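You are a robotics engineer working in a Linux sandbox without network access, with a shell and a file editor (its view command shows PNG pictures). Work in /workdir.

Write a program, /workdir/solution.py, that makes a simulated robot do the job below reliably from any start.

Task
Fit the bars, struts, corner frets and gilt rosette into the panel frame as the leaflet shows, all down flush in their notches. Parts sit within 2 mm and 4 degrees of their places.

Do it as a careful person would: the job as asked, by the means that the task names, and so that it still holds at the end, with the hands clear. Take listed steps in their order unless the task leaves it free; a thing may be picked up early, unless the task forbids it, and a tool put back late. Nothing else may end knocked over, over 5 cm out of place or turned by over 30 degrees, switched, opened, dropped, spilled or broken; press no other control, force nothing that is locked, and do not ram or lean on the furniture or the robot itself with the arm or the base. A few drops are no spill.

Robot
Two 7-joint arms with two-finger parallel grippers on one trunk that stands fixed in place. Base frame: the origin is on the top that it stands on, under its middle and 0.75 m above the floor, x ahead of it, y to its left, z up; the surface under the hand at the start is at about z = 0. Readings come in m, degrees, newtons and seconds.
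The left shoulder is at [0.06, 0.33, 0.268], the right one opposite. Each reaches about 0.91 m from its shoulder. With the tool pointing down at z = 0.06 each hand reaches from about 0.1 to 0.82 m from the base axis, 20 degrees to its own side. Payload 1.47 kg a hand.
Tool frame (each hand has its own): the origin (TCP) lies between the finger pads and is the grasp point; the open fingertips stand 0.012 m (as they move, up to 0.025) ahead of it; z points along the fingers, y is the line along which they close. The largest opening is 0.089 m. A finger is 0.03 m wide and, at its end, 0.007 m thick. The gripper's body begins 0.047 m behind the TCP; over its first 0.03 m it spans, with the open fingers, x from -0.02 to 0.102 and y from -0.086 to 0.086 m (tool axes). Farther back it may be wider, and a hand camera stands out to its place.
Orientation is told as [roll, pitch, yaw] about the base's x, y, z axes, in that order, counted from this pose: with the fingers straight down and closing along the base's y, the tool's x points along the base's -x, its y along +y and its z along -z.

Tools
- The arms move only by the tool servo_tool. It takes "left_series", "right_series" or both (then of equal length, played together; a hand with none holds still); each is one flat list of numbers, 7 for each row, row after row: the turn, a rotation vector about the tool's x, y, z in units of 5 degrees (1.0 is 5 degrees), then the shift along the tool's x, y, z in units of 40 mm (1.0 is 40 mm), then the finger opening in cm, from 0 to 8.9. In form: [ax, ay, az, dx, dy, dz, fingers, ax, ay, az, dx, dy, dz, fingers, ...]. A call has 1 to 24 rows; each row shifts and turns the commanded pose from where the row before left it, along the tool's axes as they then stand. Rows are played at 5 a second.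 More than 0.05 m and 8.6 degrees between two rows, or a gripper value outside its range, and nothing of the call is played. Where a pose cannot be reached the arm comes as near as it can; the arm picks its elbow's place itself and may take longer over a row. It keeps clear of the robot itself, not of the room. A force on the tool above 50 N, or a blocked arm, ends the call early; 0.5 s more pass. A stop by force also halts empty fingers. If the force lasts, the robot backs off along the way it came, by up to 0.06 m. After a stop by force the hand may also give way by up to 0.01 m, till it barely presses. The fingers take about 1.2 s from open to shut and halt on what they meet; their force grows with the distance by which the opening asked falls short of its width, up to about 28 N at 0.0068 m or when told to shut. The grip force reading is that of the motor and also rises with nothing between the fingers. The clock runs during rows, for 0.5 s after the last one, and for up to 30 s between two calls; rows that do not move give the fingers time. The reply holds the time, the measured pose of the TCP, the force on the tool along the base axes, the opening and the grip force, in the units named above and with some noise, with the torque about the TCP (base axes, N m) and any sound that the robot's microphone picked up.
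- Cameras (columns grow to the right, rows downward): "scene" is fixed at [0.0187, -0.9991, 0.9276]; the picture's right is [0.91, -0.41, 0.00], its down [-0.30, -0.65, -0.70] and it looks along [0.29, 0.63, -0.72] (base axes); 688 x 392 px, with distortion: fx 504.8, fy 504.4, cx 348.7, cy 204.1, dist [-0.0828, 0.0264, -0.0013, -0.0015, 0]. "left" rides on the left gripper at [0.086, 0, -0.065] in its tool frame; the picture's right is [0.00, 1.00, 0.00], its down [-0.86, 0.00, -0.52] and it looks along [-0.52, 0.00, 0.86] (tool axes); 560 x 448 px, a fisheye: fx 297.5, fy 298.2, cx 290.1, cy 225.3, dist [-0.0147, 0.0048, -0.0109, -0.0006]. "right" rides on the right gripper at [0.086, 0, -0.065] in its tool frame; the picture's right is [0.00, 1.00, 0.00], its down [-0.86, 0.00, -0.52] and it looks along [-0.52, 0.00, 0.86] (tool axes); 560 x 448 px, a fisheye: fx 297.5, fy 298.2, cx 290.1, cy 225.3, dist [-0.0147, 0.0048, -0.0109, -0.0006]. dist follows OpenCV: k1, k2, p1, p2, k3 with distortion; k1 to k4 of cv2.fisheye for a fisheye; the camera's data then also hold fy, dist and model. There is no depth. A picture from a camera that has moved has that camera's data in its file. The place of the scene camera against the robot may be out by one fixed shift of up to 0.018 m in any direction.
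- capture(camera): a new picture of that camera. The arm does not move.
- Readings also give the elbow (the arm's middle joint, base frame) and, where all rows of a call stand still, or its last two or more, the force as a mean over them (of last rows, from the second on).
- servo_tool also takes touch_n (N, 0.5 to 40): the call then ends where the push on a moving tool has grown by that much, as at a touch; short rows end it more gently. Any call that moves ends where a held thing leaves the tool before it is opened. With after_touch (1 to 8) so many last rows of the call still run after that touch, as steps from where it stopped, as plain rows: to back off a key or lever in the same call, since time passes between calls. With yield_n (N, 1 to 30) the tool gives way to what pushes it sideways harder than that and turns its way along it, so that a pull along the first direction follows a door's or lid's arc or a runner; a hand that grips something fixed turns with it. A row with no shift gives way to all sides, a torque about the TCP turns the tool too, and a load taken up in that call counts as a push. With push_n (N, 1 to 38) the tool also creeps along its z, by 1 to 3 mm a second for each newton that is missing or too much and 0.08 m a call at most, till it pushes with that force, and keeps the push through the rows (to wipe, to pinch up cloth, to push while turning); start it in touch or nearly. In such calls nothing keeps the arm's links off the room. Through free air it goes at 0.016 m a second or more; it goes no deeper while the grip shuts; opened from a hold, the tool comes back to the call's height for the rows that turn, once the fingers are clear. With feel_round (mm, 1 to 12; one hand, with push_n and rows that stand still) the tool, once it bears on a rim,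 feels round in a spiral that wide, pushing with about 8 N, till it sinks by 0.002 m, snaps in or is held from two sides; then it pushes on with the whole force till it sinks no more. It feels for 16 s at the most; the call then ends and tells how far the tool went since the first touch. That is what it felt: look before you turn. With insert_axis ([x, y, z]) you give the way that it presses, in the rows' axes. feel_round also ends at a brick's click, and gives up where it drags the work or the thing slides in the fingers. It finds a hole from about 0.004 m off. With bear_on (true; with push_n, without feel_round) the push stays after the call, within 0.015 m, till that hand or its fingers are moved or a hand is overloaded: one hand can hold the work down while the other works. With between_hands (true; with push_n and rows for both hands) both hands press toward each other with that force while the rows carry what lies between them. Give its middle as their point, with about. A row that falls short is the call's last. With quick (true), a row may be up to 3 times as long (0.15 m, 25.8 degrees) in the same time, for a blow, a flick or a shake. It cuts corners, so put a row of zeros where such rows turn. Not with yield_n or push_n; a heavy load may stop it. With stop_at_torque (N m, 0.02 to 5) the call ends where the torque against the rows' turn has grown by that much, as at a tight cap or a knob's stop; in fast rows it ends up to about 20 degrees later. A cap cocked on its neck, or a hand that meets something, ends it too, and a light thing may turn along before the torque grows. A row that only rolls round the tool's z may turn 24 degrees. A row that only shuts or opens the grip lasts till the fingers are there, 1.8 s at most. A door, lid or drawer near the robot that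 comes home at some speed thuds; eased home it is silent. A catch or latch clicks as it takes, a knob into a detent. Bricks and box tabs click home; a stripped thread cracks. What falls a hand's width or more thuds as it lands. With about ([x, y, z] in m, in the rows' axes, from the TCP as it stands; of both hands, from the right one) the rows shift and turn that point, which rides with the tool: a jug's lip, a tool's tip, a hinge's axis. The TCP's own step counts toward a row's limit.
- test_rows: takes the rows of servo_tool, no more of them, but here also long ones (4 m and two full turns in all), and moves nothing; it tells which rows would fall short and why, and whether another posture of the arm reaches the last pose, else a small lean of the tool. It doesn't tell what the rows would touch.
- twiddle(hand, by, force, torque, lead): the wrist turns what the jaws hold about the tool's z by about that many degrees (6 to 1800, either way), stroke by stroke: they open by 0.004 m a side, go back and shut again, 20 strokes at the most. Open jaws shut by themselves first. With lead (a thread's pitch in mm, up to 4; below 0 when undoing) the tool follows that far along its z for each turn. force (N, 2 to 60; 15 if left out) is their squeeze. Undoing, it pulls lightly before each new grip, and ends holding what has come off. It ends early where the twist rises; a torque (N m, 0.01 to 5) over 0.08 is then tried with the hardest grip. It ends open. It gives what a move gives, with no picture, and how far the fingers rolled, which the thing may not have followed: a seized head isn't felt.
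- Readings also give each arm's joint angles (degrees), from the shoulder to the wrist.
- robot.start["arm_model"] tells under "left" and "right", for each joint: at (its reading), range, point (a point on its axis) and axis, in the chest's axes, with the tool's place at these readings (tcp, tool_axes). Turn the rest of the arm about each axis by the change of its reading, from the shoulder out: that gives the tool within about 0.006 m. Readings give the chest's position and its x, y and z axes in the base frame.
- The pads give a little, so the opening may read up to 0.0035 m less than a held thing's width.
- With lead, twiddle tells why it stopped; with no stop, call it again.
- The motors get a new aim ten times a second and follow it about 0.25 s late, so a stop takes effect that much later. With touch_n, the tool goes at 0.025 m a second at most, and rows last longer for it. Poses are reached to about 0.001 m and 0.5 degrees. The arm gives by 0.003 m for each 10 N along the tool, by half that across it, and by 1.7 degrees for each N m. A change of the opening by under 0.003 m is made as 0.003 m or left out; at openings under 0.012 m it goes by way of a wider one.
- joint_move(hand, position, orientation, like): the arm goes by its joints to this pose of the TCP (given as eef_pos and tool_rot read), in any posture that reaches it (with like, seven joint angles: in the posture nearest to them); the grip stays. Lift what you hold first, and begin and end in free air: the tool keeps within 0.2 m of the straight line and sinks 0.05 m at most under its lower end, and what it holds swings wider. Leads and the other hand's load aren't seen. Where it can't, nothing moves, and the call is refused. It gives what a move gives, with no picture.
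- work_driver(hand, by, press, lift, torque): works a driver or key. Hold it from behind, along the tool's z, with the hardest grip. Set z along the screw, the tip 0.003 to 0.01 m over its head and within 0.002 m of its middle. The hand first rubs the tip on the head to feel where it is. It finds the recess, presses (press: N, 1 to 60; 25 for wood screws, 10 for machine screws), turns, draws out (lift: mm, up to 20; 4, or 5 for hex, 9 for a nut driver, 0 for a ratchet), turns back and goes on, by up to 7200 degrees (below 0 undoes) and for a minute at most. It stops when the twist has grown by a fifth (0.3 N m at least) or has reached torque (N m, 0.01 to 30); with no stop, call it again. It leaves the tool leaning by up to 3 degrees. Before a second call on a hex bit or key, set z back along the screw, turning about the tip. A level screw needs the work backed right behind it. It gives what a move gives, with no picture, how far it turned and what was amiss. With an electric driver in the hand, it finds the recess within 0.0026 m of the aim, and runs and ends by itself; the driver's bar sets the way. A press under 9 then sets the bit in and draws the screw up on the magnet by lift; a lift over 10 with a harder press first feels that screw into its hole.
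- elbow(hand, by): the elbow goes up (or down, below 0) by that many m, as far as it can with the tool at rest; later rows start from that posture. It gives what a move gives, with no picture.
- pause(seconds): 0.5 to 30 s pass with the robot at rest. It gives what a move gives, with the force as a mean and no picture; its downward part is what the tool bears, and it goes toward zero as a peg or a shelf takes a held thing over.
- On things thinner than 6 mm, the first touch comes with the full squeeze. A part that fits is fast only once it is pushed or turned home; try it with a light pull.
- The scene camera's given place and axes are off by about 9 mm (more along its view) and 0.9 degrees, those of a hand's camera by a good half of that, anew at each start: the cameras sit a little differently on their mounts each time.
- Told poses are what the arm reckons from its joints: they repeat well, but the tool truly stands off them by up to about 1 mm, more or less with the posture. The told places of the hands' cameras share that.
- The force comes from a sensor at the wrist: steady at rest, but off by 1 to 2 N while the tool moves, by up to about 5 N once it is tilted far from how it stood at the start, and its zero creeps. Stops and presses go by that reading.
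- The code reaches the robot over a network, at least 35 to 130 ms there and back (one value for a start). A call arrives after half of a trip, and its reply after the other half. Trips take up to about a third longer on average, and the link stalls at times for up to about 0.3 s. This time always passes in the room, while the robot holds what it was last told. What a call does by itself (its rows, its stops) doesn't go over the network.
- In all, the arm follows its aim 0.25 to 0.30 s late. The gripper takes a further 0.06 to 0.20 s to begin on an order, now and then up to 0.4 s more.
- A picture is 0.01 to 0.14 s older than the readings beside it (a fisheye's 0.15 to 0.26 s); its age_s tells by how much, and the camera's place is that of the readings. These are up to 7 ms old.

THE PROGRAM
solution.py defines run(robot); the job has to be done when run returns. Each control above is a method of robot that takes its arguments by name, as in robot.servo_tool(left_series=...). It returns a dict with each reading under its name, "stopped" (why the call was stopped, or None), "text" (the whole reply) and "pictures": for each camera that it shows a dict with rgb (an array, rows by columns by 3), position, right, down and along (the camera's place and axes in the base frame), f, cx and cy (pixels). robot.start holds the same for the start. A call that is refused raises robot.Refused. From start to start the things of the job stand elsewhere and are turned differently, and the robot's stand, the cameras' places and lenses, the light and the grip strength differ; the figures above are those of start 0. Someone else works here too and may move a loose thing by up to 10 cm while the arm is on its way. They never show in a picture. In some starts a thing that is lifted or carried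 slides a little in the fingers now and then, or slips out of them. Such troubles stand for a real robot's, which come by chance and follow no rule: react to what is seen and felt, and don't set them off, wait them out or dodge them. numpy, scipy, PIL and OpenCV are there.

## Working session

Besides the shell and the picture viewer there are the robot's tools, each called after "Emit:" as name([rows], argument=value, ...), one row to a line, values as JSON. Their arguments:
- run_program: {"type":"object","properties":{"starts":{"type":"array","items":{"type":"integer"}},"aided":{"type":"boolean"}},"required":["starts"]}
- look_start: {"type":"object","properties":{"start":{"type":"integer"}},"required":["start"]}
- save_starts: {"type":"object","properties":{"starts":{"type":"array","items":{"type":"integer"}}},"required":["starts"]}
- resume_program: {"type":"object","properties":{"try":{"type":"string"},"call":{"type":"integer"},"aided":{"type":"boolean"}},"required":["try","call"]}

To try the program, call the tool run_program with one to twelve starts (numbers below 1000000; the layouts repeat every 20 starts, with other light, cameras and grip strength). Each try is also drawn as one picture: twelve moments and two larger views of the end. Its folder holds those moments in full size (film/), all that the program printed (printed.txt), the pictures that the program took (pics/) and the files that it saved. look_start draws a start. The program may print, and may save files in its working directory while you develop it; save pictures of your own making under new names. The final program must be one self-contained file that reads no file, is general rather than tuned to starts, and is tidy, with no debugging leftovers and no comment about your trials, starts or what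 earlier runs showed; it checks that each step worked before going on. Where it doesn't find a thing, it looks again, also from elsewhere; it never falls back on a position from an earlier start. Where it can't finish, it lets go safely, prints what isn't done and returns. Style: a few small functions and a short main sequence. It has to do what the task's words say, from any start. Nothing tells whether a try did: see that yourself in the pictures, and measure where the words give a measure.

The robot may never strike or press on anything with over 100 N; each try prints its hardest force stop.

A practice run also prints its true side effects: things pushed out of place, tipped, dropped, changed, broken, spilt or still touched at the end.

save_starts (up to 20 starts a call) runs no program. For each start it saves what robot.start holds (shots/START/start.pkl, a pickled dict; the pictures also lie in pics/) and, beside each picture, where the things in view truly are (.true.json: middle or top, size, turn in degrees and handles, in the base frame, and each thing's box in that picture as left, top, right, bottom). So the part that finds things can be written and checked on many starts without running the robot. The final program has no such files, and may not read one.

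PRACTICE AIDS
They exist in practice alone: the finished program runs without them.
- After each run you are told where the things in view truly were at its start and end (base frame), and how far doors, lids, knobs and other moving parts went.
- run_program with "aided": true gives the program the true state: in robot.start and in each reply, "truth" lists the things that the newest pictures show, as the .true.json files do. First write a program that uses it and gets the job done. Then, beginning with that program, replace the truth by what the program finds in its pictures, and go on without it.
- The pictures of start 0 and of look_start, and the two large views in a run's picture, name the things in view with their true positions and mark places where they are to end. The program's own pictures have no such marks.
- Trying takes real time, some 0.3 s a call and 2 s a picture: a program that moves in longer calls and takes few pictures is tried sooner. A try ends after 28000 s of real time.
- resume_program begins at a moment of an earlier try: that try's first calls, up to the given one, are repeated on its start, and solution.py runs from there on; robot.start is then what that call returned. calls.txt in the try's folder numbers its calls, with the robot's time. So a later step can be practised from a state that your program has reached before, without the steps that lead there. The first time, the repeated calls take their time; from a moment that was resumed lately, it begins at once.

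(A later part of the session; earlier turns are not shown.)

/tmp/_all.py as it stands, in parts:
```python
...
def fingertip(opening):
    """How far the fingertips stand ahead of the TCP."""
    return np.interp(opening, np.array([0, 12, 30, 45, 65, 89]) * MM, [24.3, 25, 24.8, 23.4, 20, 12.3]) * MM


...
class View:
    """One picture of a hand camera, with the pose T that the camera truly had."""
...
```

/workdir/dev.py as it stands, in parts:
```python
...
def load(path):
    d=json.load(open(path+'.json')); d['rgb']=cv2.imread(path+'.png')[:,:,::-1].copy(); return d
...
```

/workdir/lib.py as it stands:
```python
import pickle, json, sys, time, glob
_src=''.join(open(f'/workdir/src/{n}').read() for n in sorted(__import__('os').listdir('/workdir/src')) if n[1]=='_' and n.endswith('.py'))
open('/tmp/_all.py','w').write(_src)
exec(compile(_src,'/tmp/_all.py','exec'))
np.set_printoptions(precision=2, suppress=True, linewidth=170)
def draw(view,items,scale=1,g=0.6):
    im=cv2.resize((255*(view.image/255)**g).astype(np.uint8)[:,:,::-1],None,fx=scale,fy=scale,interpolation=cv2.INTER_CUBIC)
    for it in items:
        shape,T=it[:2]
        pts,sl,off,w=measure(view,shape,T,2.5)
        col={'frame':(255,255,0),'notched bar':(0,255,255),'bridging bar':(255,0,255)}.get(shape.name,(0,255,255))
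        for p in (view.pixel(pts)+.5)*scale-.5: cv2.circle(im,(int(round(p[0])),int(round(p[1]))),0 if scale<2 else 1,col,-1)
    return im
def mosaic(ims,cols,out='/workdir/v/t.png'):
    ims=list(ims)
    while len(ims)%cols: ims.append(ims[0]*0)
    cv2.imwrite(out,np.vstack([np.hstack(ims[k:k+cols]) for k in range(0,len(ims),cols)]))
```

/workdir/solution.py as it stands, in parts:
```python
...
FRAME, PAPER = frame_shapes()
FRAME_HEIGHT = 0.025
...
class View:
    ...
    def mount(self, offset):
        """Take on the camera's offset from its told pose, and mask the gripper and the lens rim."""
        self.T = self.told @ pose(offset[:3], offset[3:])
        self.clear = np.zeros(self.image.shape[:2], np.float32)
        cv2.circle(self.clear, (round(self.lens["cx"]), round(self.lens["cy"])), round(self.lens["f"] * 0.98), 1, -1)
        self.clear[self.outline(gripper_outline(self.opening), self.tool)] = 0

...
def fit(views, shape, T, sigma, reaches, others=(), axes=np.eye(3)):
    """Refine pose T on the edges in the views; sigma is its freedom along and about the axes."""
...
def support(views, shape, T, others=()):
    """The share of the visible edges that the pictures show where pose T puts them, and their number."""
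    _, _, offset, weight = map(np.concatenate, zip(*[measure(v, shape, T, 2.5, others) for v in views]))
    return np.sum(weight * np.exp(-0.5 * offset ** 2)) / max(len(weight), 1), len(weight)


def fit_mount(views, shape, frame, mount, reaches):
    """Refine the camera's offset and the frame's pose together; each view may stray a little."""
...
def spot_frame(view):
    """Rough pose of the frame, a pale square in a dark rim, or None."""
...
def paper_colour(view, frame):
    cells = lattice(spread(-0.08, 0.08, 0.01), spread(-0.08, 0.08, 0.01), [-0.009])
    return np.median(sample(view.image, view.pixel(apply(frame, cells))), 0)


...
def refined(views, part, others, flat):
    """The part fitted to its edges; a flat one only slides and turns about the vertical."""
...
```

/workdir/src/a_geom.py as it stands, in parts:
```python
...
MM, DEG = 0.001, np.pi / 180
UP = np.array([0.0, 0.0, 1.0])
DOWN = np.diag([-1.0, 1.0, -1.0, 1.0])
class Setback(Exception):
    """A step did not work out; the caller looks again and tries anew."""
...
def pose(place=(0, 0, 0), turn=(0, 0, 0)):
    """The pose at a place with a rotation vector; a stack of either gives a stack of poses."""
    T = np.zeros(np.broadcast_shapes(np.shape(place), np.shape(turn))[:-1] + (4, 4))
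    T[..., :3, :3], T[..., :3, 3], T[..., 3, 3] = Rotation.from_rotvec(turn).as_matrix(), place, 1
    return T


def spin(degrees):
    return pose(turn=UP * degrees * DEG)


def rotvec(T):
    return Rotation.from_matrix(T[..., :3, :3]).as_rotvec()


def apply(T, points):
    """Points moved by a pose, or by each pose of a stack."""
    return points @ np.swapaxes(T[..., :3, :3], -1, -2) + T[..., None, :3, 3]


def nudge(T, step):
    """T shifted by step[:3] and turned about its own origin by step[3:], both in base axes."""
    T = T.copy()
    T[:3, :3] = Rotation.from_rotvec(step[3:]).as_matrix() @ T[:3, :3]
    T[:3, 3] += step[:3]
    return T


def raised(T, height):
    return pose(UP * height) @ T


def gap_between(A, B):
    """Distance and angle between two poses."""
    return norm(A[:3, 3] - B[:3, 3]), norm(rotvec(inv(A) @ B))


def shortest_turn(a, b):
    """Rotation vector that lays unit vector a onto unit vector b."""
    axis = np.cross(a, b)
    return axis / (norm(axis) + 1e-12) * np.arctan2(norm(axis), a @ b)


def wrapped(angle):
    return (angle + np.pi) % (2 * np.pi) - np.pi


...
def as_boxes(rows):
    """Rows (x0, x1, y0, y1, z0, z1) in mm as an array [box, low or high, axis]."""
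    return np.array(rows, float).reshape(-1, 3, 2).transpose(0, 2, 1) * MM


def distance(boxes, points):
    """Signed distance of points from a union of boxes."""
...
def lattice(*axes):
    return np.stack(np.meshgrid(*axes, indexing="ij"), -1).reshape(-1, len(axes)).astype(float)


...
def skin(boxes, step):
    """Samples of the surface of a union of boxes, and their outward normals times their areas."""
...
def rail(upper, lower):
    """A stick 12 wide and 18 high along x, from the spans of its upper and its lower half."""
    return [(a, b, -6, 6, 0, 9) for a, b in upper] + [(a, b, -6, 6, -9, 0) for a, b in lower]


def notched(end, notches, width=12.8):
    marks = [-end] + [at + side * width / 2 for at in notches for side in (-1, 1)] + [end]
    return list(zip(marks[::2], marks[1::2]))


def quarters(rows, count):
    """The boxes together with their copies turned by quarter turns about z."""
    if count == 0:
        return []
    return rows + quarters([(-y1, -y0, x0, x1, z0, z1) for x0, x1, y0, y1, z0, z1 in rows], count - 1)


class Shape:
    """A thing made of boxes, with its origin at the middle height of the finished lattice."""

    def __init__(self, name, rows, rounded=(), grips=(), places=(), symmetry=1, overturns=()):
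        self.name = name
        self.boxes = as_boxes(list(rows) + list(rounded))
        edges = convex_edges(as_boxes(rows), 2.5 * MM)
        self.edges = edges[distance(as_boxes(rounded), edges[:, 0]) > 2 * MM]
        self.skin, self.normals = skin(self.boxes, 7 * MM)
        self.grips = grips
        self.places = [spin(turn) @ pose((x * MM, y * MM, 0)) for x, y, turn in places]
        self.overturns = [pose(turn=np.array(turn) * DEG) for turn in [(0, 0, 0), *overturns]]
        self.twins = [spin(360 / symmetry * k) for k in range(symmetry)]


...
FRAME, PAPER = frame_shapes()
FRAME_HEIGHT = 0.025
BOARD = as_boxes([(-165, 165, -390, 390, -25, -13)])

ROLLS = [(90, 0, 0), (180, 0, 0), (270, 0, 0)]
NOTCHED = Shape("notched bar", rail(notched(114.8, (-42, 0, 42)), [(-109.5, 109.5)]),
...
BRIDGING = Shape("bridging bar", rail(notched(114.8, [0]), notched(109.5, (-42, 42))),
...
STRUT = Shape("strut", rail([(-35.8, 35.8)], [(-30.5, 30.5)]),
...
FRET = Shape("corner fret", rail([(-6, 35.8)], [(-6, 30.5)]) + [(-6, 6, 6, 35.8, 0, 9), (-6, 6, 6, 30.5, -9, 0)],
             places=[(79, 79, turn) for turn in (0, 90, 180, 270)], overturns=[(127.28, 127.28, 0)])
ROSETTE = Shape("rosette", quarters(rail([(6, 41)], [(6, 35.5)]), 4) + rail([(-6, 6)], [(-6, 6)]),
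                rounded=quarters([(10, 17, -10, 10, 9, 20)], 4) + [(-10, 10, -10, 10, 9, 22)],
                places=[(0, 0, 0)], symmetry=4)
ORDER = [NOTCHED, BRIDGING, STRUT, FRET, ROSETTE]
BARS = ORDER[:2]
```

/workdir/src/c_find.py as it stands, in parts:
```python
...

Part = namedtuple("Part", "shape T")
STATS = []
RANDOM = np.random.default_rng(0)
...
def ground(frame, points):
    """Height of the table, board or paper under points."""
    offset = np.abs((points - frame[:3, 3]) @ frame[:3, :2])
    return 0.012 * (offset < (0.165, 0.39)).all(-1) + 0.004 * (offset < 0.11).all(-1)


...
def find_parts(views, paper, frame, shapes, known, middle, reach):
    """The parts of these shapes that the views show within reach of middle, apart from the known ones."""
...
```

```bash
cd /workdir; python3 - <<'E'
s=open('/workdir/src/a_geom.py').read()
a=s.index('ROLLS =')
s=s[:a]+'''ROLLS = [(90, 0, 0), (180, 0, 0), (270, 0, 0)]
BAR_HANDLES = [Handle(s, 0, 0, cost) for s, cost in ((21, 0), (-21, 0), (62, 4), (-62, 4), (92, 9), (-92, 9))]
NOTCHED = Shape("notched bar", rail(notched(114.8, (-42, 0, 42)), [(-109.5, 109.5)]),
                handles=BAR_HANDLES, places=[(0, 42, 90), (0, 42, 270)], symmetry=2, overturns=ROLLS)
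BRIDGING = Shape("bridging bar", rail(notched(114.8, [0]), notched(109.5, (-42, 42))),
                 handles=[Handle(15, 0, 0, 0), Handle(-15, 0, 0, 0)] + BAR_HANDLES[2:],
                 places=[(0, 42, 0), (0, 42, 180)], symmetry=2, overturns=ROLLS)
STRUT = Shape("strut", rail([(-35.8, 35.8)], [(-30.5, 30.5)]),
              handles=[Handle(s, 0, 0, abs(s) / 8) for s in (0, -11, 11, -26, 26)],
              places=[(79, 0, turn) for turn in (0, 90, 180, 270)], symmetry=2, overturns=ROLLS)
FRET = Shape("corner fret", rail([(-6, 35.8)], [(-6, 30.5)]) + [(-6, 6, 6, 35.8, 0, 9), (-6, 6, 6, 30.5, -9, 0)],
             handles=[h for s in (23.5, 27) for h in (Handle(s, 0, 0, s / 8 - 3), Handle(0, s, 90, s / 8 - 3))],
             places=[(79, 79, turn) for turn in (0, 90, 180, 270)], overturns=[(127.28, 127.28, 0)])
ROSETTE = Shape("rosette", quarters(rail([(6, 41)], [(6, 35.5)]), 4) + rail([(-6, 6)], [(-6, 6)]),
                rounded=quarters([(10, 17, -10, 10, 9, 20)], 4) + [(-10, 10, -10, 10, 9, 22)],
                handles=[Handle(0, 0, turn, 0, 37, 19.5) for turn in (0, 45, 90, 135)]
                + [Handle(35 * x, 35 * y, 90 * y, 5) for x, y in ((1, 0), (0, 1), (-1, 0), (0, -1))],
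                places=[(0, 0, 0)], symmetry=4)
ORDER = [NOTCHED, BRIDGING, STRUT, FRET, ROSETTE]
BARS = ORDER[:2]
'''
s=s.replace("grips=(), places","handles=(), places").replace("self.grips = grips","self.handles = handles")
s=s.replace("class Shape:",'''Handle = namedtuple("Handle", "x y turn cost width top", defaults=(12, 9))
Part = namedtuple("Part", "shape T")


class Shape:''')
s=s.replace("BOARD = as_boxes([(-165, 165, -390, 390, -25, -13)])","GROUND = as_boxes([(-900, 900, -900, 900, -90, -25), (-165, 165, -390, 390, -25, -13), (-129, 129, -129, 129, -13, -9)])")
open('/workdir/src/a_geom.py','w').write(s)
s=open('/workdir/src/c_find.py').read()
s=s.replace('Part = namedtuple("Part", "shape T")\n','')
open('/workdir/src/c_find.py','w').write(s)
E
cat > src/d_hand.py <<'E'


# ---------------------------------------------------------------- hands

WIDE = 0.089


def tool_pose(place, yaw, pitch=0):
    """The tool pointing down; a pitch above 0 makes its camera look more steeply down."""
    return pose(place) @ spin(yaw) @ pose(turn=(0, pitch * DEG, 0)) @ DOWN


def lean_and_yaw(T):
    """Split the tool's orientation into a yaw and a lean (a level rotation vector) after it."""
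    lean = shortest_turn(-UP, T[:3, 2])
    upright = pose(turn=-lean) @ T @ DOWN
    return lean, np.arctan2(upright[1, 0], upright[0, 0])


class Hand:
    """One arm with its gripper and camera, and what it has seen in its own coordinates."""

    def __init__(self, robot, name):
        self.robot, self.name, self.reading = robot, name, robot.start
        self.side = 1 if name == "left" else -1
        self.shoulder = np.array(robot.start["arm_model"][name]["point"][1]) + robot.start["chest position"]
        self.opening, self.aim, self.calls = WIDE, self.tool, 1
        self.mount, self.frame, self.paper, self.loose = np.zeros(6), None, None, None

    def read(self, what):
        return np.array(self.reading[f"{self.name}_{what}"])

    @property
    def tool(self):
        turn = Rotation.from_euler("xyz", self.read("tool_rot"), degrees=True)
        return pose(self.read("eef_pos"), turn.as_rotvec()) @ DOWN

    def twist(self, T):
        """About how far the wrist is turned from the middle of its range with the tool at T."""
        away = (T[:3, 3] - 0.25 * T[:3, 2] - self.shoulder)[:2]
        return wrapped(lean_and_yaw(T)[1] - np.arctan2(away[1], away[0]) - np.pi)

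    def way(self, goal, pace, unwind=False):
        """Poses from the present aim to goal, pace metres apart at most."""
        (lean0, yaw0), (lean1, yaw1) = lean_and_yaw(self.aim), lean_and_yaw(goal)
        turn, start = wrapped(yaw1 - yaw0), self.aim[:3, 3]
        if unwind:
            needed = self.twist(goal) - self.side * self.read("joint angles")[6] * DEG
            turn += 2 * np.pi * round((needed - turn) / (2 * np.pi))
        shift = goal[:3, 3] - start
        count = int(np.ceil(max(norm(shift) / pace, (abs(turn) + norm(lean1 - lean0)) / (8 * DEG), 1)))
        return [pose(start + shift * k, lean0 + (lean1 - lean0) * k) @ pose(turn=UP * (yaw0 + turn * k)) @ DOWN
                for k in np.arange(1, count + 1) / count]

    def play(self, poses, **options):
        """Send the tool through the poses; tells whether a touch or a fault stopped it.

        Rows count from the commanded pose, which is followed here by reckoning: the readings
        scatter round it, so they only correct it by their running mean since the last stop.
        """
        for first in range(0, len(poses), 24):
            rows = []
            for after in poses[first:first + 24]:
                step, self.aim = inv(self.aim) @ after, after
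                rows += [*(rotvec(step) / (5 * DEG)), *(step[:3, 3] / 0.04), self.opening * 100]
            self.reading = self.robot.servo_tool(**{f"{self.name}_series": [float(x) for x in rows]}, **options)
            error = np.r_[self.tool[:3, 3] - self.aim[:3, 3], rotvec(self.tool @ inv(self.aim))]
            log('   play', len(rows) // 7, options, self.tool[:3, 3] * 1e3, 'err', error[:3] * 1e3, error[3:] / DEG, 'F', self.read('ft_force'), self.read('ft_torque'), self.read('finger_gap'), self.reading['clock'], self.reading['stopped'] or '', [l for l in self.reading['text'].split('\n') if 'sound' in l or 'hear' in l] or '')
            if self.reading["stopped"] or "push_n" in options:
                self.aim, self.calls = self.tool, 1
                return bool(self.reading["stopped"])
            if first + 24 >= len(poses) and norm(self.read("ft_force")) < 2:
                self.calls = min(self.calls + 1, 6)
                self.aim = nudge(self.aim, error / self.calls)
        return False

    def move(self, goal, pace=0.04, unwind=False):
        """Go through free air; with unwind the wrist takes the way round that keeps it in its range."""
        stopped = self.play(self.way(goal, pace, unwind) + [goal])
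        shift, turn = gap_between(self.tool, goal)
        if stopped or shift > 4 * MM or turn > 3 * DEG:
            self.aim, self.calls = self.tool, 1
            raise Setback(f"the {self.name} hand fell short of its goal")

    def feel(self, goal, newtons, pace=0.004):
        """Go straight toward goal until something pushes back; tells whether something did."""
        return self.play(self.way(goal, pace), touch_n=newtons)

    def fingers(self, opening):
        """Open or shut the fingers; gives the gap they come to."""
        self.opening = opening
        self.play([self.aim])
        return float(self.read("finger_gap"))

    def look(self):
        picture = self.robot.capture(camera=self.name)["pictures"][self.name]
        return View(picture, self.tool, float(self.read("finger_gap")), self.mount)

    def park(self):
        self.move(tool_pose((0.36, 0.4 * self.side, 0.27), 180 + 90 * self.side), unwind=True)
E
cat > src/e_plan.py <<'E'


# ---------------------------------------------------------------- choosing a grasp

Grasp = namedtuple("Grasp", "tool width opening target lift")


def finger_points(width, opening):
    """Points in the tool frame over the room that both fingers need while they shut on that width."""
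    tip, inner = fingertip(width), opening / 2
    across = np.linspace(-0.015, 0.015, 7)
    points = np.r_[lattice(across, [inner, inner + 0.007], tip - np.array([0, 5, 10]) * MM),
                   lattice(across, [inner, inner + 0.0115], tip - np.array([17, 25, 33]) * MM),
                   lattice(across[::3], [inner, inner + 0.021], tip - np.array([40, 50]) * MM)]
    return np.r_[points, points * [1, -1, 1]]


BODY = np.r_[lattice([-0.02, 0.04, 0.102], [-0.086, 0, 0.086], [-0.047]), lattice([-0.05, 0.11], [-0.06, 0.06], [-0.1])]


def clearance(points, things, frame):
    """Least distance of points from the things and the ground."""
    near = [(GROUND, frame)] + [(shape.boxes, T) for shape, T in things]
    gaps = [0.05]
    for boxes, T in near:
        local = apply(inv(T), points)
        close = ((boxes[:, 0] < local.max(0) + 0.02) & (boxes[:, 1] > local.min(0) - 0.02)).all(1)
        gaps.append(distance(boxes[close], local).min())
    return min(gaps)


def strain(hand, T):
    """A cost for the tool standing at T: for a hard reach, a twisted wrist, and reaching past the board."""
    wrist = T[:3, 3] - 0.247 * T[:3, 2] - hand.shoulder
    body = apply(inv(hand.frame) @ T, BODY)
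    overhang = max((body[:, 0] - 0.17 - 0.4 * body[:, 2]).max(), (np.abs(body[:, 1]) - 0.43).max())
    excesses = [(0.235 - norm(wrist[:2])) / 0.012, (norm(wrist) - 0.62) / 0.012, overhang / 0.015,
                (abs(hand.twist(T)) / DEG - 135) / 8, (np.arccos(-T[2, 2]) / DEG - 20) / 12, (-0.005 - body[:, 2].min()) / 0.003]
    return np.sum(np.maximum(excesses, 0) ** 2)


def holds(shape):
    """Ways to hold a shape: a cost, the tool's pose in the shape's frame, and the width between the pads."""
    for handle, flip, pitch, depth in itertools.product(shape.handles, (0, 180), (0, -12, 12, -25, 25), (14, 11, 8.5, 6.5)):
        width = handle.width * MM
        tips = tool_pose(np.array([handle.x, handle.y, handle.top - depth]) * MM, handle.turn + flip, pitch)
        tool = tips @ pose(-UP * fingertip(width))
        behind = tool[:3, 0] @ (shape.skin.mean(0) - tips[:3, 3]) > 3 * MM
        cost = handle.cost + abs(pitch) / 10 + (14 - depth) / 3 + behind * (1.5 if shape in BARS else -0.5)
        yield cost, tool, width


def plan_grasp(hand, part, targets, things):
    """The cheapest way to take the part to one of the target poses, with its cost, or None."""
    shape, frame, options = part.shape, hand.frame, []
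    for cost, tool, width in holds(shape):
        at_pick = cost + strain(hand, part.T @ tool)
        for target in targets if at_pick < 40 else ():
            turning = abs(hand.twist(target @ tool) - hand.twist(part.T @ tool)) / np.pi
            options.append((at_pick + strain(hand, target @ tool) + turning, tool, width, target))
    best = 40, None
    for cost, tool, width, target in sorted(options, key=lambda option: option[0]):
        if cost >= best[0]:
            break
        if distance(shape.boxes, apply(tool, finger_points(width, width + 5 * MM))).min() < 1.2 * MM:
            continue
        released = finger_points(width, width + 7 * MM)
        lift = next((h for h in np.arange(8) * MM
                     if clearance(apply(raised(target, h) @ tool, released), things, frame) > 0.4 * MM), None)
        for spare, price in ((6 * MM, 0), (4 * MM, 1), (2.5 * MM, 3)) if lift is not None else ():
            room = clearance(apply(part.T @ tool, finger_points(width, width + 2 * spare)), things, frame)
            total = cost + price + lift / (3 * MM) + 2.5 * max(3.5 - room / MM, 0)
            if room > MM and total < best[0]:
                best = total, Grasp(tool, width, width + 2 * spare, target, lift)
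    return best
E
cat > t13.py <<'E'
import lib
from lib import *
allp=pickle.load(open('/tmp/allp.pkl','rb'))
SH={s.name:s for s in ORDER}
class R: pass
for s in (0,3,7,8,12,14,18,19):
    DD=pickle.load(open(f'runs/005_start{s}/survey2.pkl','rb'))
    r=R(); r.start=pickle.load(open(f'shots/{s}/start.pkl','rb'))
    seated=[]
    for h in ('left','right'):
        hand=Hand(r,h); D=DD[h]; frame=hand.frame=D['frame']
        views=[View(*c,D['mount']) for c in D['views']]
        try: loose=[Part(SH[n],T) for n,T in pickle.load(open(f'/tmp/loose{s}{h}.pkl','rb'))]
        except FileNotFoundError:
            loose=find_parts(views,D['paper'],frame,ORDER,[Part(FRAME,frame)],frame[:3,3]+[0,hand.side*.28,0],0.26)
            pickle.dump([(p.shape.name,p.T) for p in loose],open(f'/tmp/loose{s}{h}.pkl','wb'))
        for shape in ORDER:
            free=list(range(len(shape.places)))
            while free and any(p.shape is shape for p in loose):
                t=time.time(); res=[]
                for p in loose:
                    if p.shape is shape:
                        things=[Part(FRAME,frame)]+[Part(a,frame@T) for a,T in seated]+[o for o in loose if o is not p]
                        res.append((*plan_grasp(hand,p,[frame@shape.places[k]@tw for k in free for tw in shape.twins],things),p))
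                c,g,p=min(res,key=lambda r:r[0])
                loose=[o for o in loose if o is not p]
                if g is None: print(s,shape.name,'NO GRASP',p.T[:3,3]*1e3,p.T[2,:3]); continue
                k=min(free,key=lambda k:norm((frame@shape.places[k]-g.target)[:3,3])); free.remove(k); seated.append((shape,shape.places[k]))
                tips=g.tool@pose(UP*fingertip(g.width))
                if c>3: print(s,shape.name,round(c,1),'tips',tips[:3,3]*1e3,'pitch',round(np.degrees(np.arcsin(g.tool[2,0]))),'open',g.opening*1e3,'lift',g.lift*1e3,'tw',round(hand.twist(p.T@g.tool)/DEG),round(hand.twist(g.target@g.tool)/DEG),'tilt',round(np.degrees(np.arccos(min(p.T[2,2],1)))),round(time.time()-t,1))
E
python3 t13.py
```

```text
0 strut 4.8 tips [ 0.  0. -5.] pitch 0 open 24.0 lift 0.0 tw 6 -52 tilt 0 0.1
0 corner fret 4.3 tips [ 0.  23.5  2.5] pitch 0 open 24.0 lift 7.0 tw -60 -62 tilt 0 3.7
0 corner fret 4.8 tips [23.5  0.   2.5] pitch 0 open 24.0 lift 7.0 tw 125 136 tilt 0 1.7
0 corner fret 31.0 tips [ 0.  27.   2.5] pitch 0 open 24.0 lift 7.0 tw 21 45 tilt 0 0.9
0 corner fret NO GRASP [ 506.58 -349.69   22.83] [-0.47 -0.45  0.76]
0 rosette 5.8 tips [ 0.  0. 13.] pitch -25 open 49.0 lift 0.0 tw 28 37 tilt 0 0.1
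3 corner fret 4.7 tips [ 0.  23.5  2.5] pitch 0 open 24.0 lift 7.0 tw 24 -58 tilt 0 2.3
3 corner fret 5.7 tips [27.   0.   2.5] pitch -12 open 24.0 lift 6.0 tw -45 -28 tilt 0 0.9
3 corner fret 31.1 tips [ 0.  27.   2.5] pitch 0 open 24.0 lift 7.0 tw 92 49 tilt 24 0.5
3 corner fret NO GRASP [ 532.28 -474.27    8.96] [0.37 0.01 0.93]
3 rosette 3.8 tips [ 0.  0. 13.] pitch -12 open 49.0 lift 0.0 tw 28 47 tilt 0 0.2
7 notched bar 12.0 tips [-62.   0.  -5.] pitch 0 open 17.0 lift 0.0 tw 9 -38 tilt 0 0.3
7 strut 5.1 tips [-11.   0.  -5.] pitch 0 open 24.0 lift 0.0 tw -114 -116 tilt 0 0.1
7 corner fret 4.3 tips [23.5  0.   2.5] pitch 0 open 24.0 lift 7.0 tw 81 70 tilt 0 4.5
7 corner fret 4.4 tips [ 0.  23.5  2.5] pitch 0 open 24.0 lift 7.0 tw -84 -56 tilt 0 2.5
7 corner fret 4.6 tips [23.5  0.   2.5] pitch 0 open 24.0 lift 7.0 tw -104 -37 tilt 0 0.9
7 corner fret NO GRASP [ 313.1  -489.45   12.11] [0.27 0.27 0.92]
7 rosette 4.2 tips [ 0.  0. 13.] pitch -12 open 49.0 lift 0.0 tw -11 -33 tilt 0 0.2
8 strut 7.4 tips [ 0.  0. -2.] pitch 0 open 24.0 lift 0.0 tw 110 58 tilt 0 0.1
8 corner fret 4.3 tips [ 0.  23.5  2.5] pitch 0 open 24.0 lift 7.0 tw -57 -62 tilt 0 4.4
8 corner fret 4.5 tips [ 0.  23.5  2.5] pitch 0 open 24.0 lift 7.0 tw 95 53 tilt 0 2.3
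8 corner fret 5.1 tips [ 0.  23.5  2.5] pitch 0 open 24.0 lift 7.0 tw 108 45 tilt 0 1.1
8 corner fret 8.7 tips [27.   0.   2.5] pitch 0 open 24.0 lift 7.0 tw -138 68 tilt 0 0.3
8 rosette 18.3 tips [ 0.  0. 13.] pitch -12 open 49.0 lift 0.0 tw 151 131 tilt 12 0.3
12 corner fret 4.3 tips [23.5  0.   2.5] pitch 0 open 24.0 lift 7.0 tw 124 131 tilt 0 4.4
12 corner fret 4.5 tips [ 0.  23.5  2.5] pitch 0 open 24.0 lift 7.0 tw 75 38 tilt 0 2.3
12 corner fret 4.9 tips [23.5  0.   2.5] pitch 0 open 24.0 lift 7.0 tw 15 24 tilt 24 0.8
12 corner fret 18.2 tips [ 0.  27.   2.5] pitch 0 open 24.0 lift 7.0 tw 66 -36 tilt 0 0.2
12 rosette 4.9 tips [ 0.  0. 13.] pitch -25 open 49.0 lift 0.0 tw 15 31 tilt 0 0.1
14 corner fret 4.4 tips [ 0.  23.5  2.5] pitch 0 open 24.0 lift 7.0 tw -90 -59 tilt 0 3.4
14 corner fret 4.7 tips [23.5  0.   2.5] pitch 0 open 24.0 lift 7.0 tw -114 -45 tilt 0 1.5
14 corner fret 8.1 tips [ 0.  27.   2.5] pitch -25 open 24.0 lift 5.0 tw 83 -126 tilt 0 0.3
14 corner fret 24.5 tips [27.   0.   2.5] pitch 0 open 24.0 lift 7.0 tw 123 -116 tilt 28 0.2
14 rosette 3.9 tips [ 0.  0. 13.] pitch -12 open 49.0 lift 0.0 tw 10 42 tilt 0 0.2
18 bridging bar 27.9 tips [15.  0. -5.] pitch 0 open 24.0 lift 0.0 tw -17 50 tilt 0 0.1
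18 strut 3.1 tips [ 0.  0. -2.] pitch 12 open 24.0 lift 0.0 tw 3 37 tilt 0 0.4
18 strut 6.8 tips [-11.    0.    2.5] pitch 25 open 24.0 lift 0.0 tw 10 -78 tilt 0 0.1
18 corner fret 4.3 tips [23.5  0.   2.5] pitch 0 open 24.0 lift 7.0 tw 60 55 tilt 0 5.7
18 corner fret 4.4 tips [ 0.  23.5  2.5] pitch 0 open 24.0 lift 7.0 tw -36 -68 tilt 0 3.3
18 corner fret 4.5 tips [ 0.  23.5  2.5] pitch 0 open 24.0 lift 7.0 tw 75 39 tilt 0 1.6
18 corner fret 8.0 tips [27.   0.   2.5] pitch 0 open 24.0 lift 7.0 tw 139 132 tilt 0 0.4
18 rosette 4.9 tips [ 0.  0. 13.] pitch -25 open 49.0 lift 0.0 tw 30 31 tilt 0 0.1
19 strut NO GRASP [ 522.64 -137.38   20.96] [ 0. -0.  1.]
19 corner fret 4.3 tips [23.5  0.   2.5] pitch 0 open 24.0 lift 7.0 tw 72 64 tilt 0 3.4
19 corner fret 4.5 tips [23.5  0.   2.5] pitch 0 open 24.0 lift 7.0 tw -91 -44 tilt 0 1.7
19 corner fret 19.1 tips [ 0.  27.   2.5] pitch 0 open 24.0 lift 7.0 tw 13 45 tilt 0 0.5
19 corner fret NO GRASP [ 474.59 -425.21   26.87] [-0.63 -0.64  0.44]
```

```bash
cd /workdir; cat > src/f_job.py <<'E'


# ---------------------------------------------------------------- looking round

CARRY = 0.066


def calibrate(hand):
    """Find the frame, and on it the true place of this hand's camera."""
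    side = hand.side
    for y in (0, 0.2, -0.2):
        hand.move(tool_pose((0.4, y, 0.28), 180 + 90 * side, 28), unwind=True)
        views = [hand.look()]
        frame = spot_frame(views[0])
        if frame is None:
            continue
        for yaw, height, pitch in ((-90, 0.16, 20), (0, 0.12, 5), (90, 0.1, 5), (45, 0.07, 0), (-45, 0.07, 0)):
            hand.move(frame @ spin(180 + side * yaw) @ tool_pose((0.035, 0, height), 0, pitch), unwind=True)
            views.append(hand.look())
            frame, hand.mount = fit_mount(views, PAPER, frame, hand.mount, (20, 12, 6))
        frame, hand.mount = fit_mount(views, FRAME, frame, hand.mount, (4, 3, 2, 1.5))
        log('calibrate', hand.mount[:3] * 1e3, frame[:3, 3] * 1e3, rotvec(frame) / DEG, [round(float(support([v], FRAME, frame)[0]), 2) for v in views])
        if min(support([view], FRAME, frame)[0] for view in views) > 0.42:
            hand.frame, hand.paper = frame, paper_colour(views[1], frame)
            return
        hand.mount = np.zeros(6)
    raise Setback("the frame is not to be seen")


def fixed_things(hand, seated):
    return [Part(FRAME, hand.frame)] + [Part(shape, hand.frame @ T) for shape, T in seated]


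def survey(hand, seated):
    """Find the loose parts on this hand's side of the board."""
    side, views = hand.side, []
    hand.fingers(WIDE)
    hand.move(raised(hand.aim, max(0.19 - hand.aim[2, 3], 0)))
    for x, y, yaw, pitch in ((0, 0.2, -90, 10), (0, 0.2, 0, 15), (0.03, 0.3, 0, 10),
                             (-0.03, 0.3, 50, 15), (0, 0.25, 90, 10), (0.05, 0.27, 135, 15)):
        hand.move(hand.frame @ tool_pose((x, y * side, 0.17), 180 + yaw * side, pitch), unwind=True)
        views.append(hand.look())
    middle = hand.frame[:3, 3] + (0, 0.28 * side, 0)
    hand.loose = find_parts(views, hand.paper, hand.frame, ORDER, fixed_things(hand, seated), middle, 0.28)
    log('survey', [(p.shape.name, p.T[:3, 3] * 1e3, p.T[2, :3]) for p in hand.loose])
    shot('survey', views[2], hand.loose)


# ---------------------------------------------------------------- picking and placing

def pick(hand, part, grasp, things):
    """Take hold of the part and lift it; gives its pose in the tool frame."""
    hand.opening = grasp.opening
    hand.move(raised(part.T @ grasp.tool, 0.065), unwind=True)
    view = hand.look()
    seen, edges, count = refined([view], part, things, part.T[2, 2] > 0.999)
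    log('pick', part.shape.name, 'moved', (seen.T - part.T)[:3, 3] * 1e3, rotvec(seen.T @ inv(part.T)) / DEG, edges, count)
    shot('pick', view, [seen])
    if edges < 0.42:
        raise Setback(f"the {part.shape.name} is not where it was")
    at = seen.T @ grasp.tool
    hand.move(at @ pose(-UP * 0.03))
    if hand.feel(at, 4):
        raise Setback("the fingers met something")
    gap = hand.fingers(0)
    held = inv(hand.tool) @ seen.T
    if not -5 * MM < gap - grasp.width < 3 * MM:
        raise Setback(f"the fingers missed the {part.shape.name}")
    hand.move(raised(hand.aim, CARRY - seen.T[2, 3]), pace=0.02)
    return held


def measure_held(hand, shape, held, things):
    """Look at the part in the fingers and the frame under it; gives both poses."""
    view = hand.look()
    sigma = [2 * MM, 0.7 * MM, 0.7 * MM, 0.5 * DEG, 1.5 * DEG, 0.5 * DEG]
    T = fit([view], shape, view.tool @ held, sigma, (8, 5, 3, 2, 2), axes=view.tool[:3, :3])
    frame = fit([view], FRAME, hand.frame, [2 * MM, 2 * MM, 0.5 * MM, 0.1 * DEG, 0.1 * DEG, DEG], (4, 3, 2, 1.5),
                things[1:] + [Part(shape, T)])
    new = inv(view.tool) @ T
    log('held', (new - held)[:3, 3] * 1e3, rotvec(new @ inv(held)) / DEG, support([view], shape, T), 'frame', (frame - hand.frame)[:3, 3] * 1e3, rotvec(frame @ inv(hand.frame)) / DEG, support([view], FRAME, frame, things[1:] + [Part(shape, T)]))
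    shot('held', view, [Part(shape, T), Part(FRAME, frame)])
    return new, frame


def place(hand, shape, held, grasp, things):
    """Carry the part to its place and let it down into its notches."""
    spot = inv(hand.frame) @ grasp.target
    hand.move(raised(grasp.target, CARRY - FRAME_HEIGHT) @ inv(held), pace=0.03, unwind=True)
    held, frame = measure_held(hand, shape, held, things)
    hand.move(raised(frame @ spot, 0.024) @ inv(held), pace=0.01)
    held, frame = measure_held(hand, shape, held, things)
    seat = frame @ spot @ inv(held)
    hand.move(raised(seat, 0.022))
    for shift in (0, 0.8, -0.8, 1.5, -1.5):
        goal = seat @ pose((shift * MM, 0, 0))
        if shift:
            hand.move(raised(goal, 0.012))
        hand.feel(raised(goal, grasp.lift - 3 * MM), 2.5, pace=0.002)
        height = hand.tool[2, 3] - seat[2, 3]
        log('down', shift, 'height', round(height * 1e3, 1), (inv(seat) @ hand.tool)[:3, 3] * 1e3)
        if height < grasp.lift + 1.2 * MM or height < 5 * MM:
            break
        shot('blocked', hand.look(), [Part(shape, hand.tool @ held)])
    hand.fingers(grasp.width + 7 * MM)
    hand.move(raised(hand.aim, 0.055), pace=0.02)
    view = hand.look()
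    part, edges, count = refined([view], Part(shape, frame @ spot), things, True)
    log('placed', (inv(frame @ spot) @ part.T)[:3, 3] * 1e3, rotvec(inv(frame @ spot) @ part.T) / DEG, edges, count)
    shot('placed', view, [Part(shape, frame @ spot)])
    return spot


def run(robot):
    hands = Hand(robot, "left"), Hand(robot, "right")
    seated, active = [], hands[1]
    for shape in ORDER:
        hand = hands[shape not in BARS]
        if hand is not active:
            active.move(raised(active.aim, 0.05))
            active.park()
            active = hand
            calibrate(hand)
            survey(hand, seated)
        for _ in shape.places:
            free = [T for T in shape.places if not any(s is shape and norm((T - S)[:3, 3]) < 0.01 for s, S in seated)]
            targets = [hand.frame @ T @ twin for T in free for twin in shape.twins]
            fixed = fixed_things(hand, seated)
            plans = [(*plan_grasp(hand, p, targets, fixed + [o for o in hand.loose if o is not p]), p)
                     for p in hand.loose if p.shape is shape]
            cost, grasp, part = min(plans, key=lambda plan: plan[0])
            if grasp is None:
                continue
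            hand.loose = [o for o in hand.loose if o is not part]
            log('=====', shape.name, cost, grasp.opening, grasp.lift, inv(grasp.tool)[:3, 3] * 1e3)
            try:
                held = pick(hand, part, grasp, fixed + hand.loose)
                seated.append((shape, place(hand, shape, held, grasp, fixed)))
            except Setback as e:
                log('SETBACK', e)
                hand.fingers(grasp.opening)
                hand.move(raised(hand.aim, 0.06))
    active.move(active.frame @ tool_pose((0, 0, 0.15), 180, 15), unwind=True)
    shot('final', active.look(), fixed_things(active, seated))
    active.park()
E
cat > src/z_debug.txt <<'E'


np.set_printoptions(precision=2, suppress=True, linewidth=400)
_LOG, _N = open('log.txt', 'w'), [0]


def log(*a):
    print(*[round(float(x), 3) if isinstance(x, (float, np.floating)) else x for x in a], file=_LOG, flush=True)


def shot(tag, view, items):
    import pickle
    _N[0] += 1
    log('   shot', _N[0], tag)
    pickle.dump(dict(lens=view.lens, tool=view.tool, opening=view.opening, T=view.T, items=[(p.shape.name, p.T) for p in items]), open(f's{_N[0]:03d}_{tag}.pkl', 'wb'))
E
cat > mk.sh <<'E'
cat src/[a-y]_*.py src/z_debug.txt > solution.py; python3 -c "import ast;ast.parse(open('/workdir/solution.py').read())"; wc -l solution.py
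E
cat >> lib.py <<'E'
def log(*a): pass
def shot(*a): pass
SH={s.name:s for s in ORDER+[FRAME]}
def load_shot(f):
    d=pickle.load(open(f,'rb'))
    off=inv(View(d['lens'],d['tool'],d['opening'],np.zeros(6)).told)@d['T']
    v=View(d['lens'],d['tool'],d['opening'],np.r_[off[:3,3],rotvec(off)])
    return v,[Part(SH[n],T) for n,T in d['items']]
E
sed -i 's/(255\*(view.image\/255)\*\*g)/np.clip(view.image,0,255)/' lib.py
cat > show.py <<'E'
# show.py rundir cols scale [raw] [crop=x0,y0,x1,y1] numbers...
from lib import *
run=glob.glob(f'runs/{sys.argv[1]}*')[0]; cols=int(sys.argv[2]); sc=float(sys.argv[3]); a=sys.argv[4:]
raw='raw' in a; crop=[list(map(int,x[5:].split(','))) for x in a if x.startswith('crop=')]
ims=[]
for n in a:
    if n=='raw' or n.startswith('crop='): continue
    for f in sorted(glob.glob(f'{run}/s{int(n):03d}_*.pkl' if n.isdigit() else f'{run}/s*_{n}.pkl')):
        v,items=load_shot(f)
        im=draw(v,[] if raw else items,sc)
        if crop: x0,y0,x1,y1=[int(c*sc) for c in crop[0]]; im=im[y0:y1,x0:x1].copy()
        cv2.putText(im,f.split('/')[-1][:-4],(4,14),0,0.5,(0,0,255),1); ims.append(im)
mosaic(ims,cols)
E
sh mk.sh
```

```text
847 solution.py
```

Emit:
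run_program(starts=[5])

```text
start 5: the program crashed; ended at 400 s after 290 calls; force stops 0; side effects: none; picture: runs/008_start5/film.png
truly, at the start (base frame, m): notched bar middle [0.398, 0.209, 0.021], turned 0.0 degrees; notched bar middle [0.398, 0.309, 0.021], turned 1.0 degrees; bridging bar middle [0.388, 0.259, 0.021], turned -1.0 degrees; bridging bar middle [0.408, 0.359, 0.021], turned 0.0 degrees; short strut middle [0.493, -0.156, 0.021], turned 2.0 degrees; short strut middle [0.465, -0.282, 0.021], turned -7.0 degrees; short strut middle [0.493, -0.256, 0.021], turned 2.0 degrees; short strut middle [0.46, -0.342, 0.021], turned -103.0 degrees; corner fret middle [0.312, -0.149, 0.021], turned 57.0 degrees; corner fret middle [0.388, -0.246, 0.021], turned 180.0 degrees; corner fret middle [0.37, -0.344, 0.021], turned -160.0 degrees; corner fret middle [0.238, -0.223, 0.021], turned -127.0 degrees; gilt rosette middle [0.256, -0.332, 0.028], turned 165.0 degrees; panel frame middle [0.388, 0.024, 0.023], turned -90.0 degrees; green work board middle [0.388, 0.024, 0.006], turned -90.0 degrees; lattice panel leaflet middle [0.672, -0.005, 0.133], turned -90.0 degrees
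truly, at the end (base frame, m): notched bar middle [0.43, 0.025, 0.025], turned -90.0 degrees; notched bar middle [0.346, 0.025, 0.025], turned -90.0 degrees; bridging bar middle [0.388, -0.017, 0.025], turned 0.0 degrees; bridging bar middle [0.388, 0.066, 0.025], turned 0.0 degrees; short strut middle [0.467, 0.025, 0.025], turned 0.0 degrees; short strut middle [0.309, 0.025, 0.025], turned 0.0 degrees; short strut middle [0.388, 0.103, 0.03], turned 90.0 degrees; short strut middle [0.388, -0.054, 0.025], turned -90.0 degrees; corner fret middle [0.294, 0.119, 0.025], turned 90.0 degrees; corner fret middle [0.294, -0.07, 0.025], turned 180.0 degrees; corner fret middle [0.482, -0.069, 0.031], turned -89.0 degrees; corner fret middle [0.238, -0.223, 0.021], turned -127.0 degrees; gilt rosette middle [0.256, -0.332, 0.028], turned 165.0 degrees; panel frame middle [0.388, 0.025, 0.023], turned -90.0 degrees; green work board middle [0.388, 0.024, 0.006], turned -90.0 degrees; lattice panel leaflet middle [0.672, -0.005, 0.133], turned -90.0 degrees
truly, parts that move: sip flap turns from 0 (shut) to 184 (open) degrees: 0 at the start, 0 to 0 on the way, 0 at the end
Traceback (most recent call last):
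  File "solution.py", line 818, in run
    cost, grasp, part = min(plans, key=lambda plan: plan[0])
                        ~~~^^^^^^^^^^^^^^^^^^^^^^^^^^^^^^^^^
ValueError: min() iterable argument is empty
```

```bash
cd /workdir; grep -v -e '^   play' -e '^   shot' runs/008_start5/log.txt | cut -c1-230 | sed 's/array//g; s/np.float64//g'
```

```text
calibrate [-3.29  2.92  2.28] [388.21  23.85  25.3 ] [-0.   -0.    0.14] [0.61, 0.63, 0.71, 0.65, 0.68, 0.66]
survey [('notched bar', ([397.77, 308.61,  20.61]), ([ 0., -0.,  1.])), ('bridging bar', ([407.9 , 358.78,  20.67]), ([-0., -0.,  1.])), ('bridging bar', ([388.3 , 258.6 ,  20.31]), ([-0.,  0.,  1.]))
===== notched bar 0.728 0.024 0.0 [-21.   0.  20.]
pick notched bar moved [0.73 0.01 0.03] [0.   0.   0.05] 0.71 255
held [-0.36  0.25  0.14] [ 0.05 -0.62 -0.25] ((0.775706520913791), 104) frame [-0.07  0.22  0.19] [ 0.01 -0.03  0.03] ((0.6343827124607482), 965)
held [-0.05  0.05  0.11] [0.02 0.37 0.11] ((0.7907472822401151), 102) frame [-0.32  0.37  0.21] [-0.   -0.02 -0.04] ((0.664569200772421), 791)
down 0 height 16.4 [ -0.11  -0.79 -16.4 ]
down 0.8 height 6.3 [ 0.95 -0.04 -6.29]
down -0.8 height 7.2 [-0.55  0.17 -7.2 ]
down 1.5 height 7.2 [ 2.15 -0.04 -7.19]
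down -1.5 height 11.0 [ -0.13   0.28 -11.  ]
placed [ 1.61 -0.13 -0.04] [ 0.   -0.   -0.06] 0.706 251
===== notched bar 1.374 0.024 0.0 [-21.   0.  23.]
pick notched bar moved [-0.18  0.18  0.04] [ 0.   -0.   -0.08] 0.708 339
held [-0.16 -0.14  0.13] [ 0.    0.13 -0.21] ((0.757096285485837), 109) frame [-0.39  0.1  -0.02] [-0.01  0.01 -0.03] ((0.6209238953478452), 930)
held [0.18 0.13 0.02] [ 0.02  0.16 -0.04] ((0.7748942000619053), 108) frame [-0.35  0.31  0.04] [ 0.01  0.02 -0.01] ((0.6318137805910523), 736)
down 0 height 7.2 [-0.32  0.08 -7.24]
down 0.8 height 8.3 [ 0.77 -0.42 -8.35]
down -0.8 height 7.3 [-1.32  0.08 -7.33]
down 1.5 height 10.0 [  1.25  -0.42 -10.05]
down -1.5 height 6.6 [-1.22  0.38 -6.63]
placed [-0.79 -0.11  0.02] [ 0.   -0.    0.17] 0.633 247
===== bridging bar 0.579 0.024 0.0 [-15.   0.  20.]
pick bridging bar moved [ 0.82 -0.25  0.01] [ 0.   -0.   -0.02] 0.732 248
held [0.54 0.52 0.12] [ 0.04 -0.44 -0.11] ((0.7366139130658523), 101) frame [ 0.05 -0.16  0.16] [-0.02  0.    0.  ] ((0.5909379310164226), 825)
held [-0.29 -0.08 -0.2 ] [-0.    0.07 -0.17] ((0.7272240356135273), 111) frame [ 0.17 -0.1  -0.24] [-0.01  0.01  0.1 ] ((0.5826640368814074), 635)
down 0 height 14.2 [  0.37   0.63 -14.21]
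down 0.8 height 13.6 [  0.67   0.33 -13.61]
down -0.8 height 10.3 [  0.15  -0.67 -10.31]
down 1.5 height 7.3 [ 1.03 -0.16 -7.31]
down -1.5 height 9.7 [-1.55  0.54 -9.73]
placed [0.51 0.19 0.05] [-0.   -0.   -0.31] 0.562 214
===== bridging bar 1.192 0.024 0.0 [-15.   0.  23.]
pick bridging bar moved [ 0.28 -0.36  0.02] [ 0.    0.   -0.06] 0.721 255
held [ 0.23  0.51 -0.05] [ 0.06 -0.43 -0.39] ((0.7211858348694564), 115) frame [-0.57 -0.44 -0.02] [-0.01 -0.01 -0.  ] ((0.5980908016285919), 832)
held [ 0.01 -0.   -0.02] [ 0.01 -0.2  -0.07] ((0.771522303955397), 110) frame [-0.4  -0.03 -0.35] [-0.02 -0.01 -0.  ] ((0.6029411715438492), 676)
down 0 height -0.7 [ 0.25 -0.15  0.74]
placed [-0.04 -0.28 -0.04] [0.   0.   0.01] 0.748 211
calibrate [ 2.03  4.49 -6.69] [387.86  25.45  25.57] [ 0.   -0.    0.03] [0.59, 0.62, 0.69, 0.62, 0.65, 0.68]
survey [('strut', ([ 492.7 , -154.61,   21.24]), ([0., 0., 1.])), ('strut', ([ 460.5 , -340.51,   21.08]), ([0., 0., 1.])), ('corner fret', ([ 403.1 , -229.96,   21.07]), ([0., 0., 1.])), ('strut', ar
===== strut 0.161 0.024 0.0 [-0.  0. 20.]
pick strut moved [-0.18 -1.16  0.02] [-0.    0.   -0.28] 0.82 77
held [-0.49  0.64 -0.02] [ 0.03 -0.32  0.2 ] ((0.768945011661174), 29) frame [0.36 0.27 0.33] [-0.01  0.02  0.05] ((0.7018691131418918), 688)
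held [-0.1  -0.03  0.04] [-0.01 -0.06 -0.  ] ((0.7946083266327393), 29) frame [ 0.45 -0.42  0.18] [ 0.01  0.02 -0.02] ((0.7225596927560048), 622)
down 0 height -0.8 [-0.04 -0.13  0.78]
placed [-1.49 -0.33 -0.  ] [ 0.   0.  -0.1] 0.821 74
===== strut 1.056 0.024 0.0 [11. -0. 20.]
pick strut moved [ 0.48 -0.62  0.02] [ 0.    0.   -0.06] 0.705 77
held [-0.82 -0.19 -0.07] [-0.02 -0.74 -0.04] ((0.8618087749647609), 32) frame [-0.59  0.67  0.46] [ 0.   -0.02  0.17] ((0.7177161540167799), 645)
held [0.22 0.15 0.22] [0.01 0.19 0.02] ((0.8628116769757859), 32) frame [-0.17 -0.17 -0.09] [-0.01  0.01  0.07] ((0.6989961570271249), 590)
down 0 height 6.8 [-0.18  0.39 -6.85]
down 0.8 height 11.8 [  0.17  -1.1  -11.85]
down -0.8 height 7.1 [ 0.53  0.59 -7.14]
down 1.5 height 7.4 [ 1.23  0.4  -7.43]
down -1.5 height 7.5 [-1.17 -0.21 -7.55]
placed [0.14 0.09 0.01] [ 0.    0.   -0.14] 0.78 69
===== strut 3.121 0.02 0.0 [ 0. -0. 23.]
pick strut moved [ 0.26 -0.79  0.01] [ 0.    0.   -0.19] 0.777 77
held [-0.13  0.14  0.04] [ 0.01 -0.46  0.08] ((0.8117797492882318), 30) frame [-0.95  1.16  0.98] [0.06 0.02 0.17] ((0.6863720219375438), 643)
held [ 0.24 -0.    0.2 ] [ 0.    0.15 -0.06] ((0.84618068131153), 29) frame [ 0.25  0.09 -0.05] [0.   0.02 0.06] ((0.7213284827857496), 567)
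down 0 height 17.7 [  0.48  -0.36 -17.73]
down 0.8 height 13.6 [  0.76   0.75 -13.64]
down -0.8 height 11.5 [ -0.84  -0.34 -11.54]
down 1.5 height 10.9 [  1.66   0.07 -10.93]
down -1.5 height 3.8 [-1.55  0.28 -3.84]
placed [0.36 0.11 0.  ] [0.   0.   0.11] 0.737 67
===== strut 0.228 0.024 0.0 [ 0. -0. 20.]
pick strut moved [-0.06 -0.98  0.02] [ 0.    0.   -0.36] 0.753 78
held [-0.29 -0.05 -0.01] [-0.   -0.47 -0.02] ((0.8069947504142179), 25) frame [ 0.76  1.34 -0.39] [ 0.06 -0.02  0.58] ((0.7275074934810749), 645)
held [0.36 0.11 0.12] [ 0.01  0.06 -0.01] ((0.7545872311299354), 27) frame [-0.05 -0.24  0.03] [ 0.01 -0.    0.01] ((0.7303976800296886), 606)
down 0 height -0.2 [0.16 0.27 0.22]
placed [ 1.19 -0.16  0.01] [0.  0.  0.3] 0.847 68
===== corner fret 4.303 0.024 0.007 [23.5 -0.  27.5]
pick corner fret moved [-0.76 -0.88 -0.01] [ 0.    0.   -0.74] 0.794 94
held [-0.16  0.09 -0.14] [ 0.   -0.34  0.02] ((0.6149447672737369), 64) frame [-0.26  0.59 -0.06] [ 0.03 -0.    0.09] ((0.6902261521050659), 469)
held [-0.17 -0.13 -0.12] [ 0.03 -0.01  0.  ] ((0.6073490436445976), 64) frame [ 0.3  -0.32  0.08] [ 0.04  0.01 -0.03] ((0.7114662162197395), 408)
down 0 height 7.5 [ 0.07 -0.24 -7.53]
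placed [0.29 0.72 0.01] [-0.   -0.   -0.19] 0.807 90
===== corner fret 4.453 0.024 0.007 [23.5 -0.  27.5]
pick corner fret moved [ 0.56 -0.8   0.01] [-0.   -0.    0.13] 0.672 94
held [-0.16 -0.27  0.08] [-0.04 -0.08  0.09] ((0.8190850215005485), 64) frame [ 0.48 -0.03  0.01] [-0.01 -0.    0.06] ((0.7139690884184677), 462)
held [-0.23 -0.15 -0.  ] [-0.01 -0.07  0.07] ((0.8344633051808041), 64) frame [ 0.37 -0.23 -0.11] [-0.    0.02 -0.02] ((0.7292017220273705), 417)
down 0 height 6.8 [-0.31 -0.33 -6.77]
placed [0.2  0.13 0.01] [-0.   -0.   -0.28] 0.822 91
===== corner fret 5.508 0.024 0.007 [23.5  0.  27.5]
pick corner fret moved [-0.11 -0.93  0.01] [-0.    0.   -0.16] 0.793 93
held [-0.48  0.53  0.02] [ 0.03 -0.23 -0.04] ((0.6377411779826995), 60) frame [ 0.83 -1.3  -0.06] [ 0.   -0.01 -0.06] ((0.7013005301996371), 472)
held [ 0.05  0.04 -0.04] [ 0.01 -0.13 -0.07] ((0.7037081143304661), 60) frame [ 0.44 -0.58  0.04] [-0.01  0.    0.07] ((0.6905899798495376), 428)
down 0 height 7.4 [ 0.39  0.21 -7.45]
placed [ 2.11 -1.04  0.03] [-0.    0.   -1.55] 0.589 88
```

```bash
cd /workdir; python3 show.py 008 3 1 2 3 4 5 10 11 12 13 14; ls runs/008_start5 | tr '\n' ' '
```

```text
calls.txt film film.png log.txt pics printed.txt s001_survey.pkl s002_pick.pkl s003_held.pkl s004_held.pkl s005_blocked.pkl s006_blocked.pkl s007_blocked.pkl s008_blocked.pkl s009_blocked.pkl s010_placed.pkl s011_pick.pkl s012_held.pkl s013_held.pkl s014_blocked.pkl s015_blocked.pkl s016_blocked.pkl s017_blocked.pkl s018_blocked.pkl s019_placed.pkl s020_pick.pkl s021_held.pkl s022_held.pkl s023_blocked.pkl s024_blocked.pkl s025_blocked.pkl s026_blocked.pkl s027_blocked.pkl s028_placed.pkl s029_pick.pkl s030_held.pkl s031_held.pkl s032_placed.pkl s033_survey.pkl s034_pick.pkl s035_held.pkl s036_held.pkl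 s037_placed.pkl s038_pick.pkl s039_held.pkl s040_held.pkl s041_blocked.pkl s042_blocked.pkl s043_blocked.pkl s044_blocked.pkl s045_blocked.pkl s046_placed.pkl s047_pick.pkl s048_held.pkl s049_held.pkl s050_blocked.pkl s051_blocked.pkl s052_blocked.pkl s053_blocked.pkl s054_placed.pkl s055_pick.pkl s056_held.pkl s057_held.pkl s058_placed.pkl s059_pick.pkl s060_held.pkl s061_held.pkl s062_placed.pkl s063_pick.pkl s064_held.pkl s065_held.pkl s066_placed.pkl s067_pick.pkl s068_held.pkl s069_held.pkl s070_placed.pkl solution.py 
```

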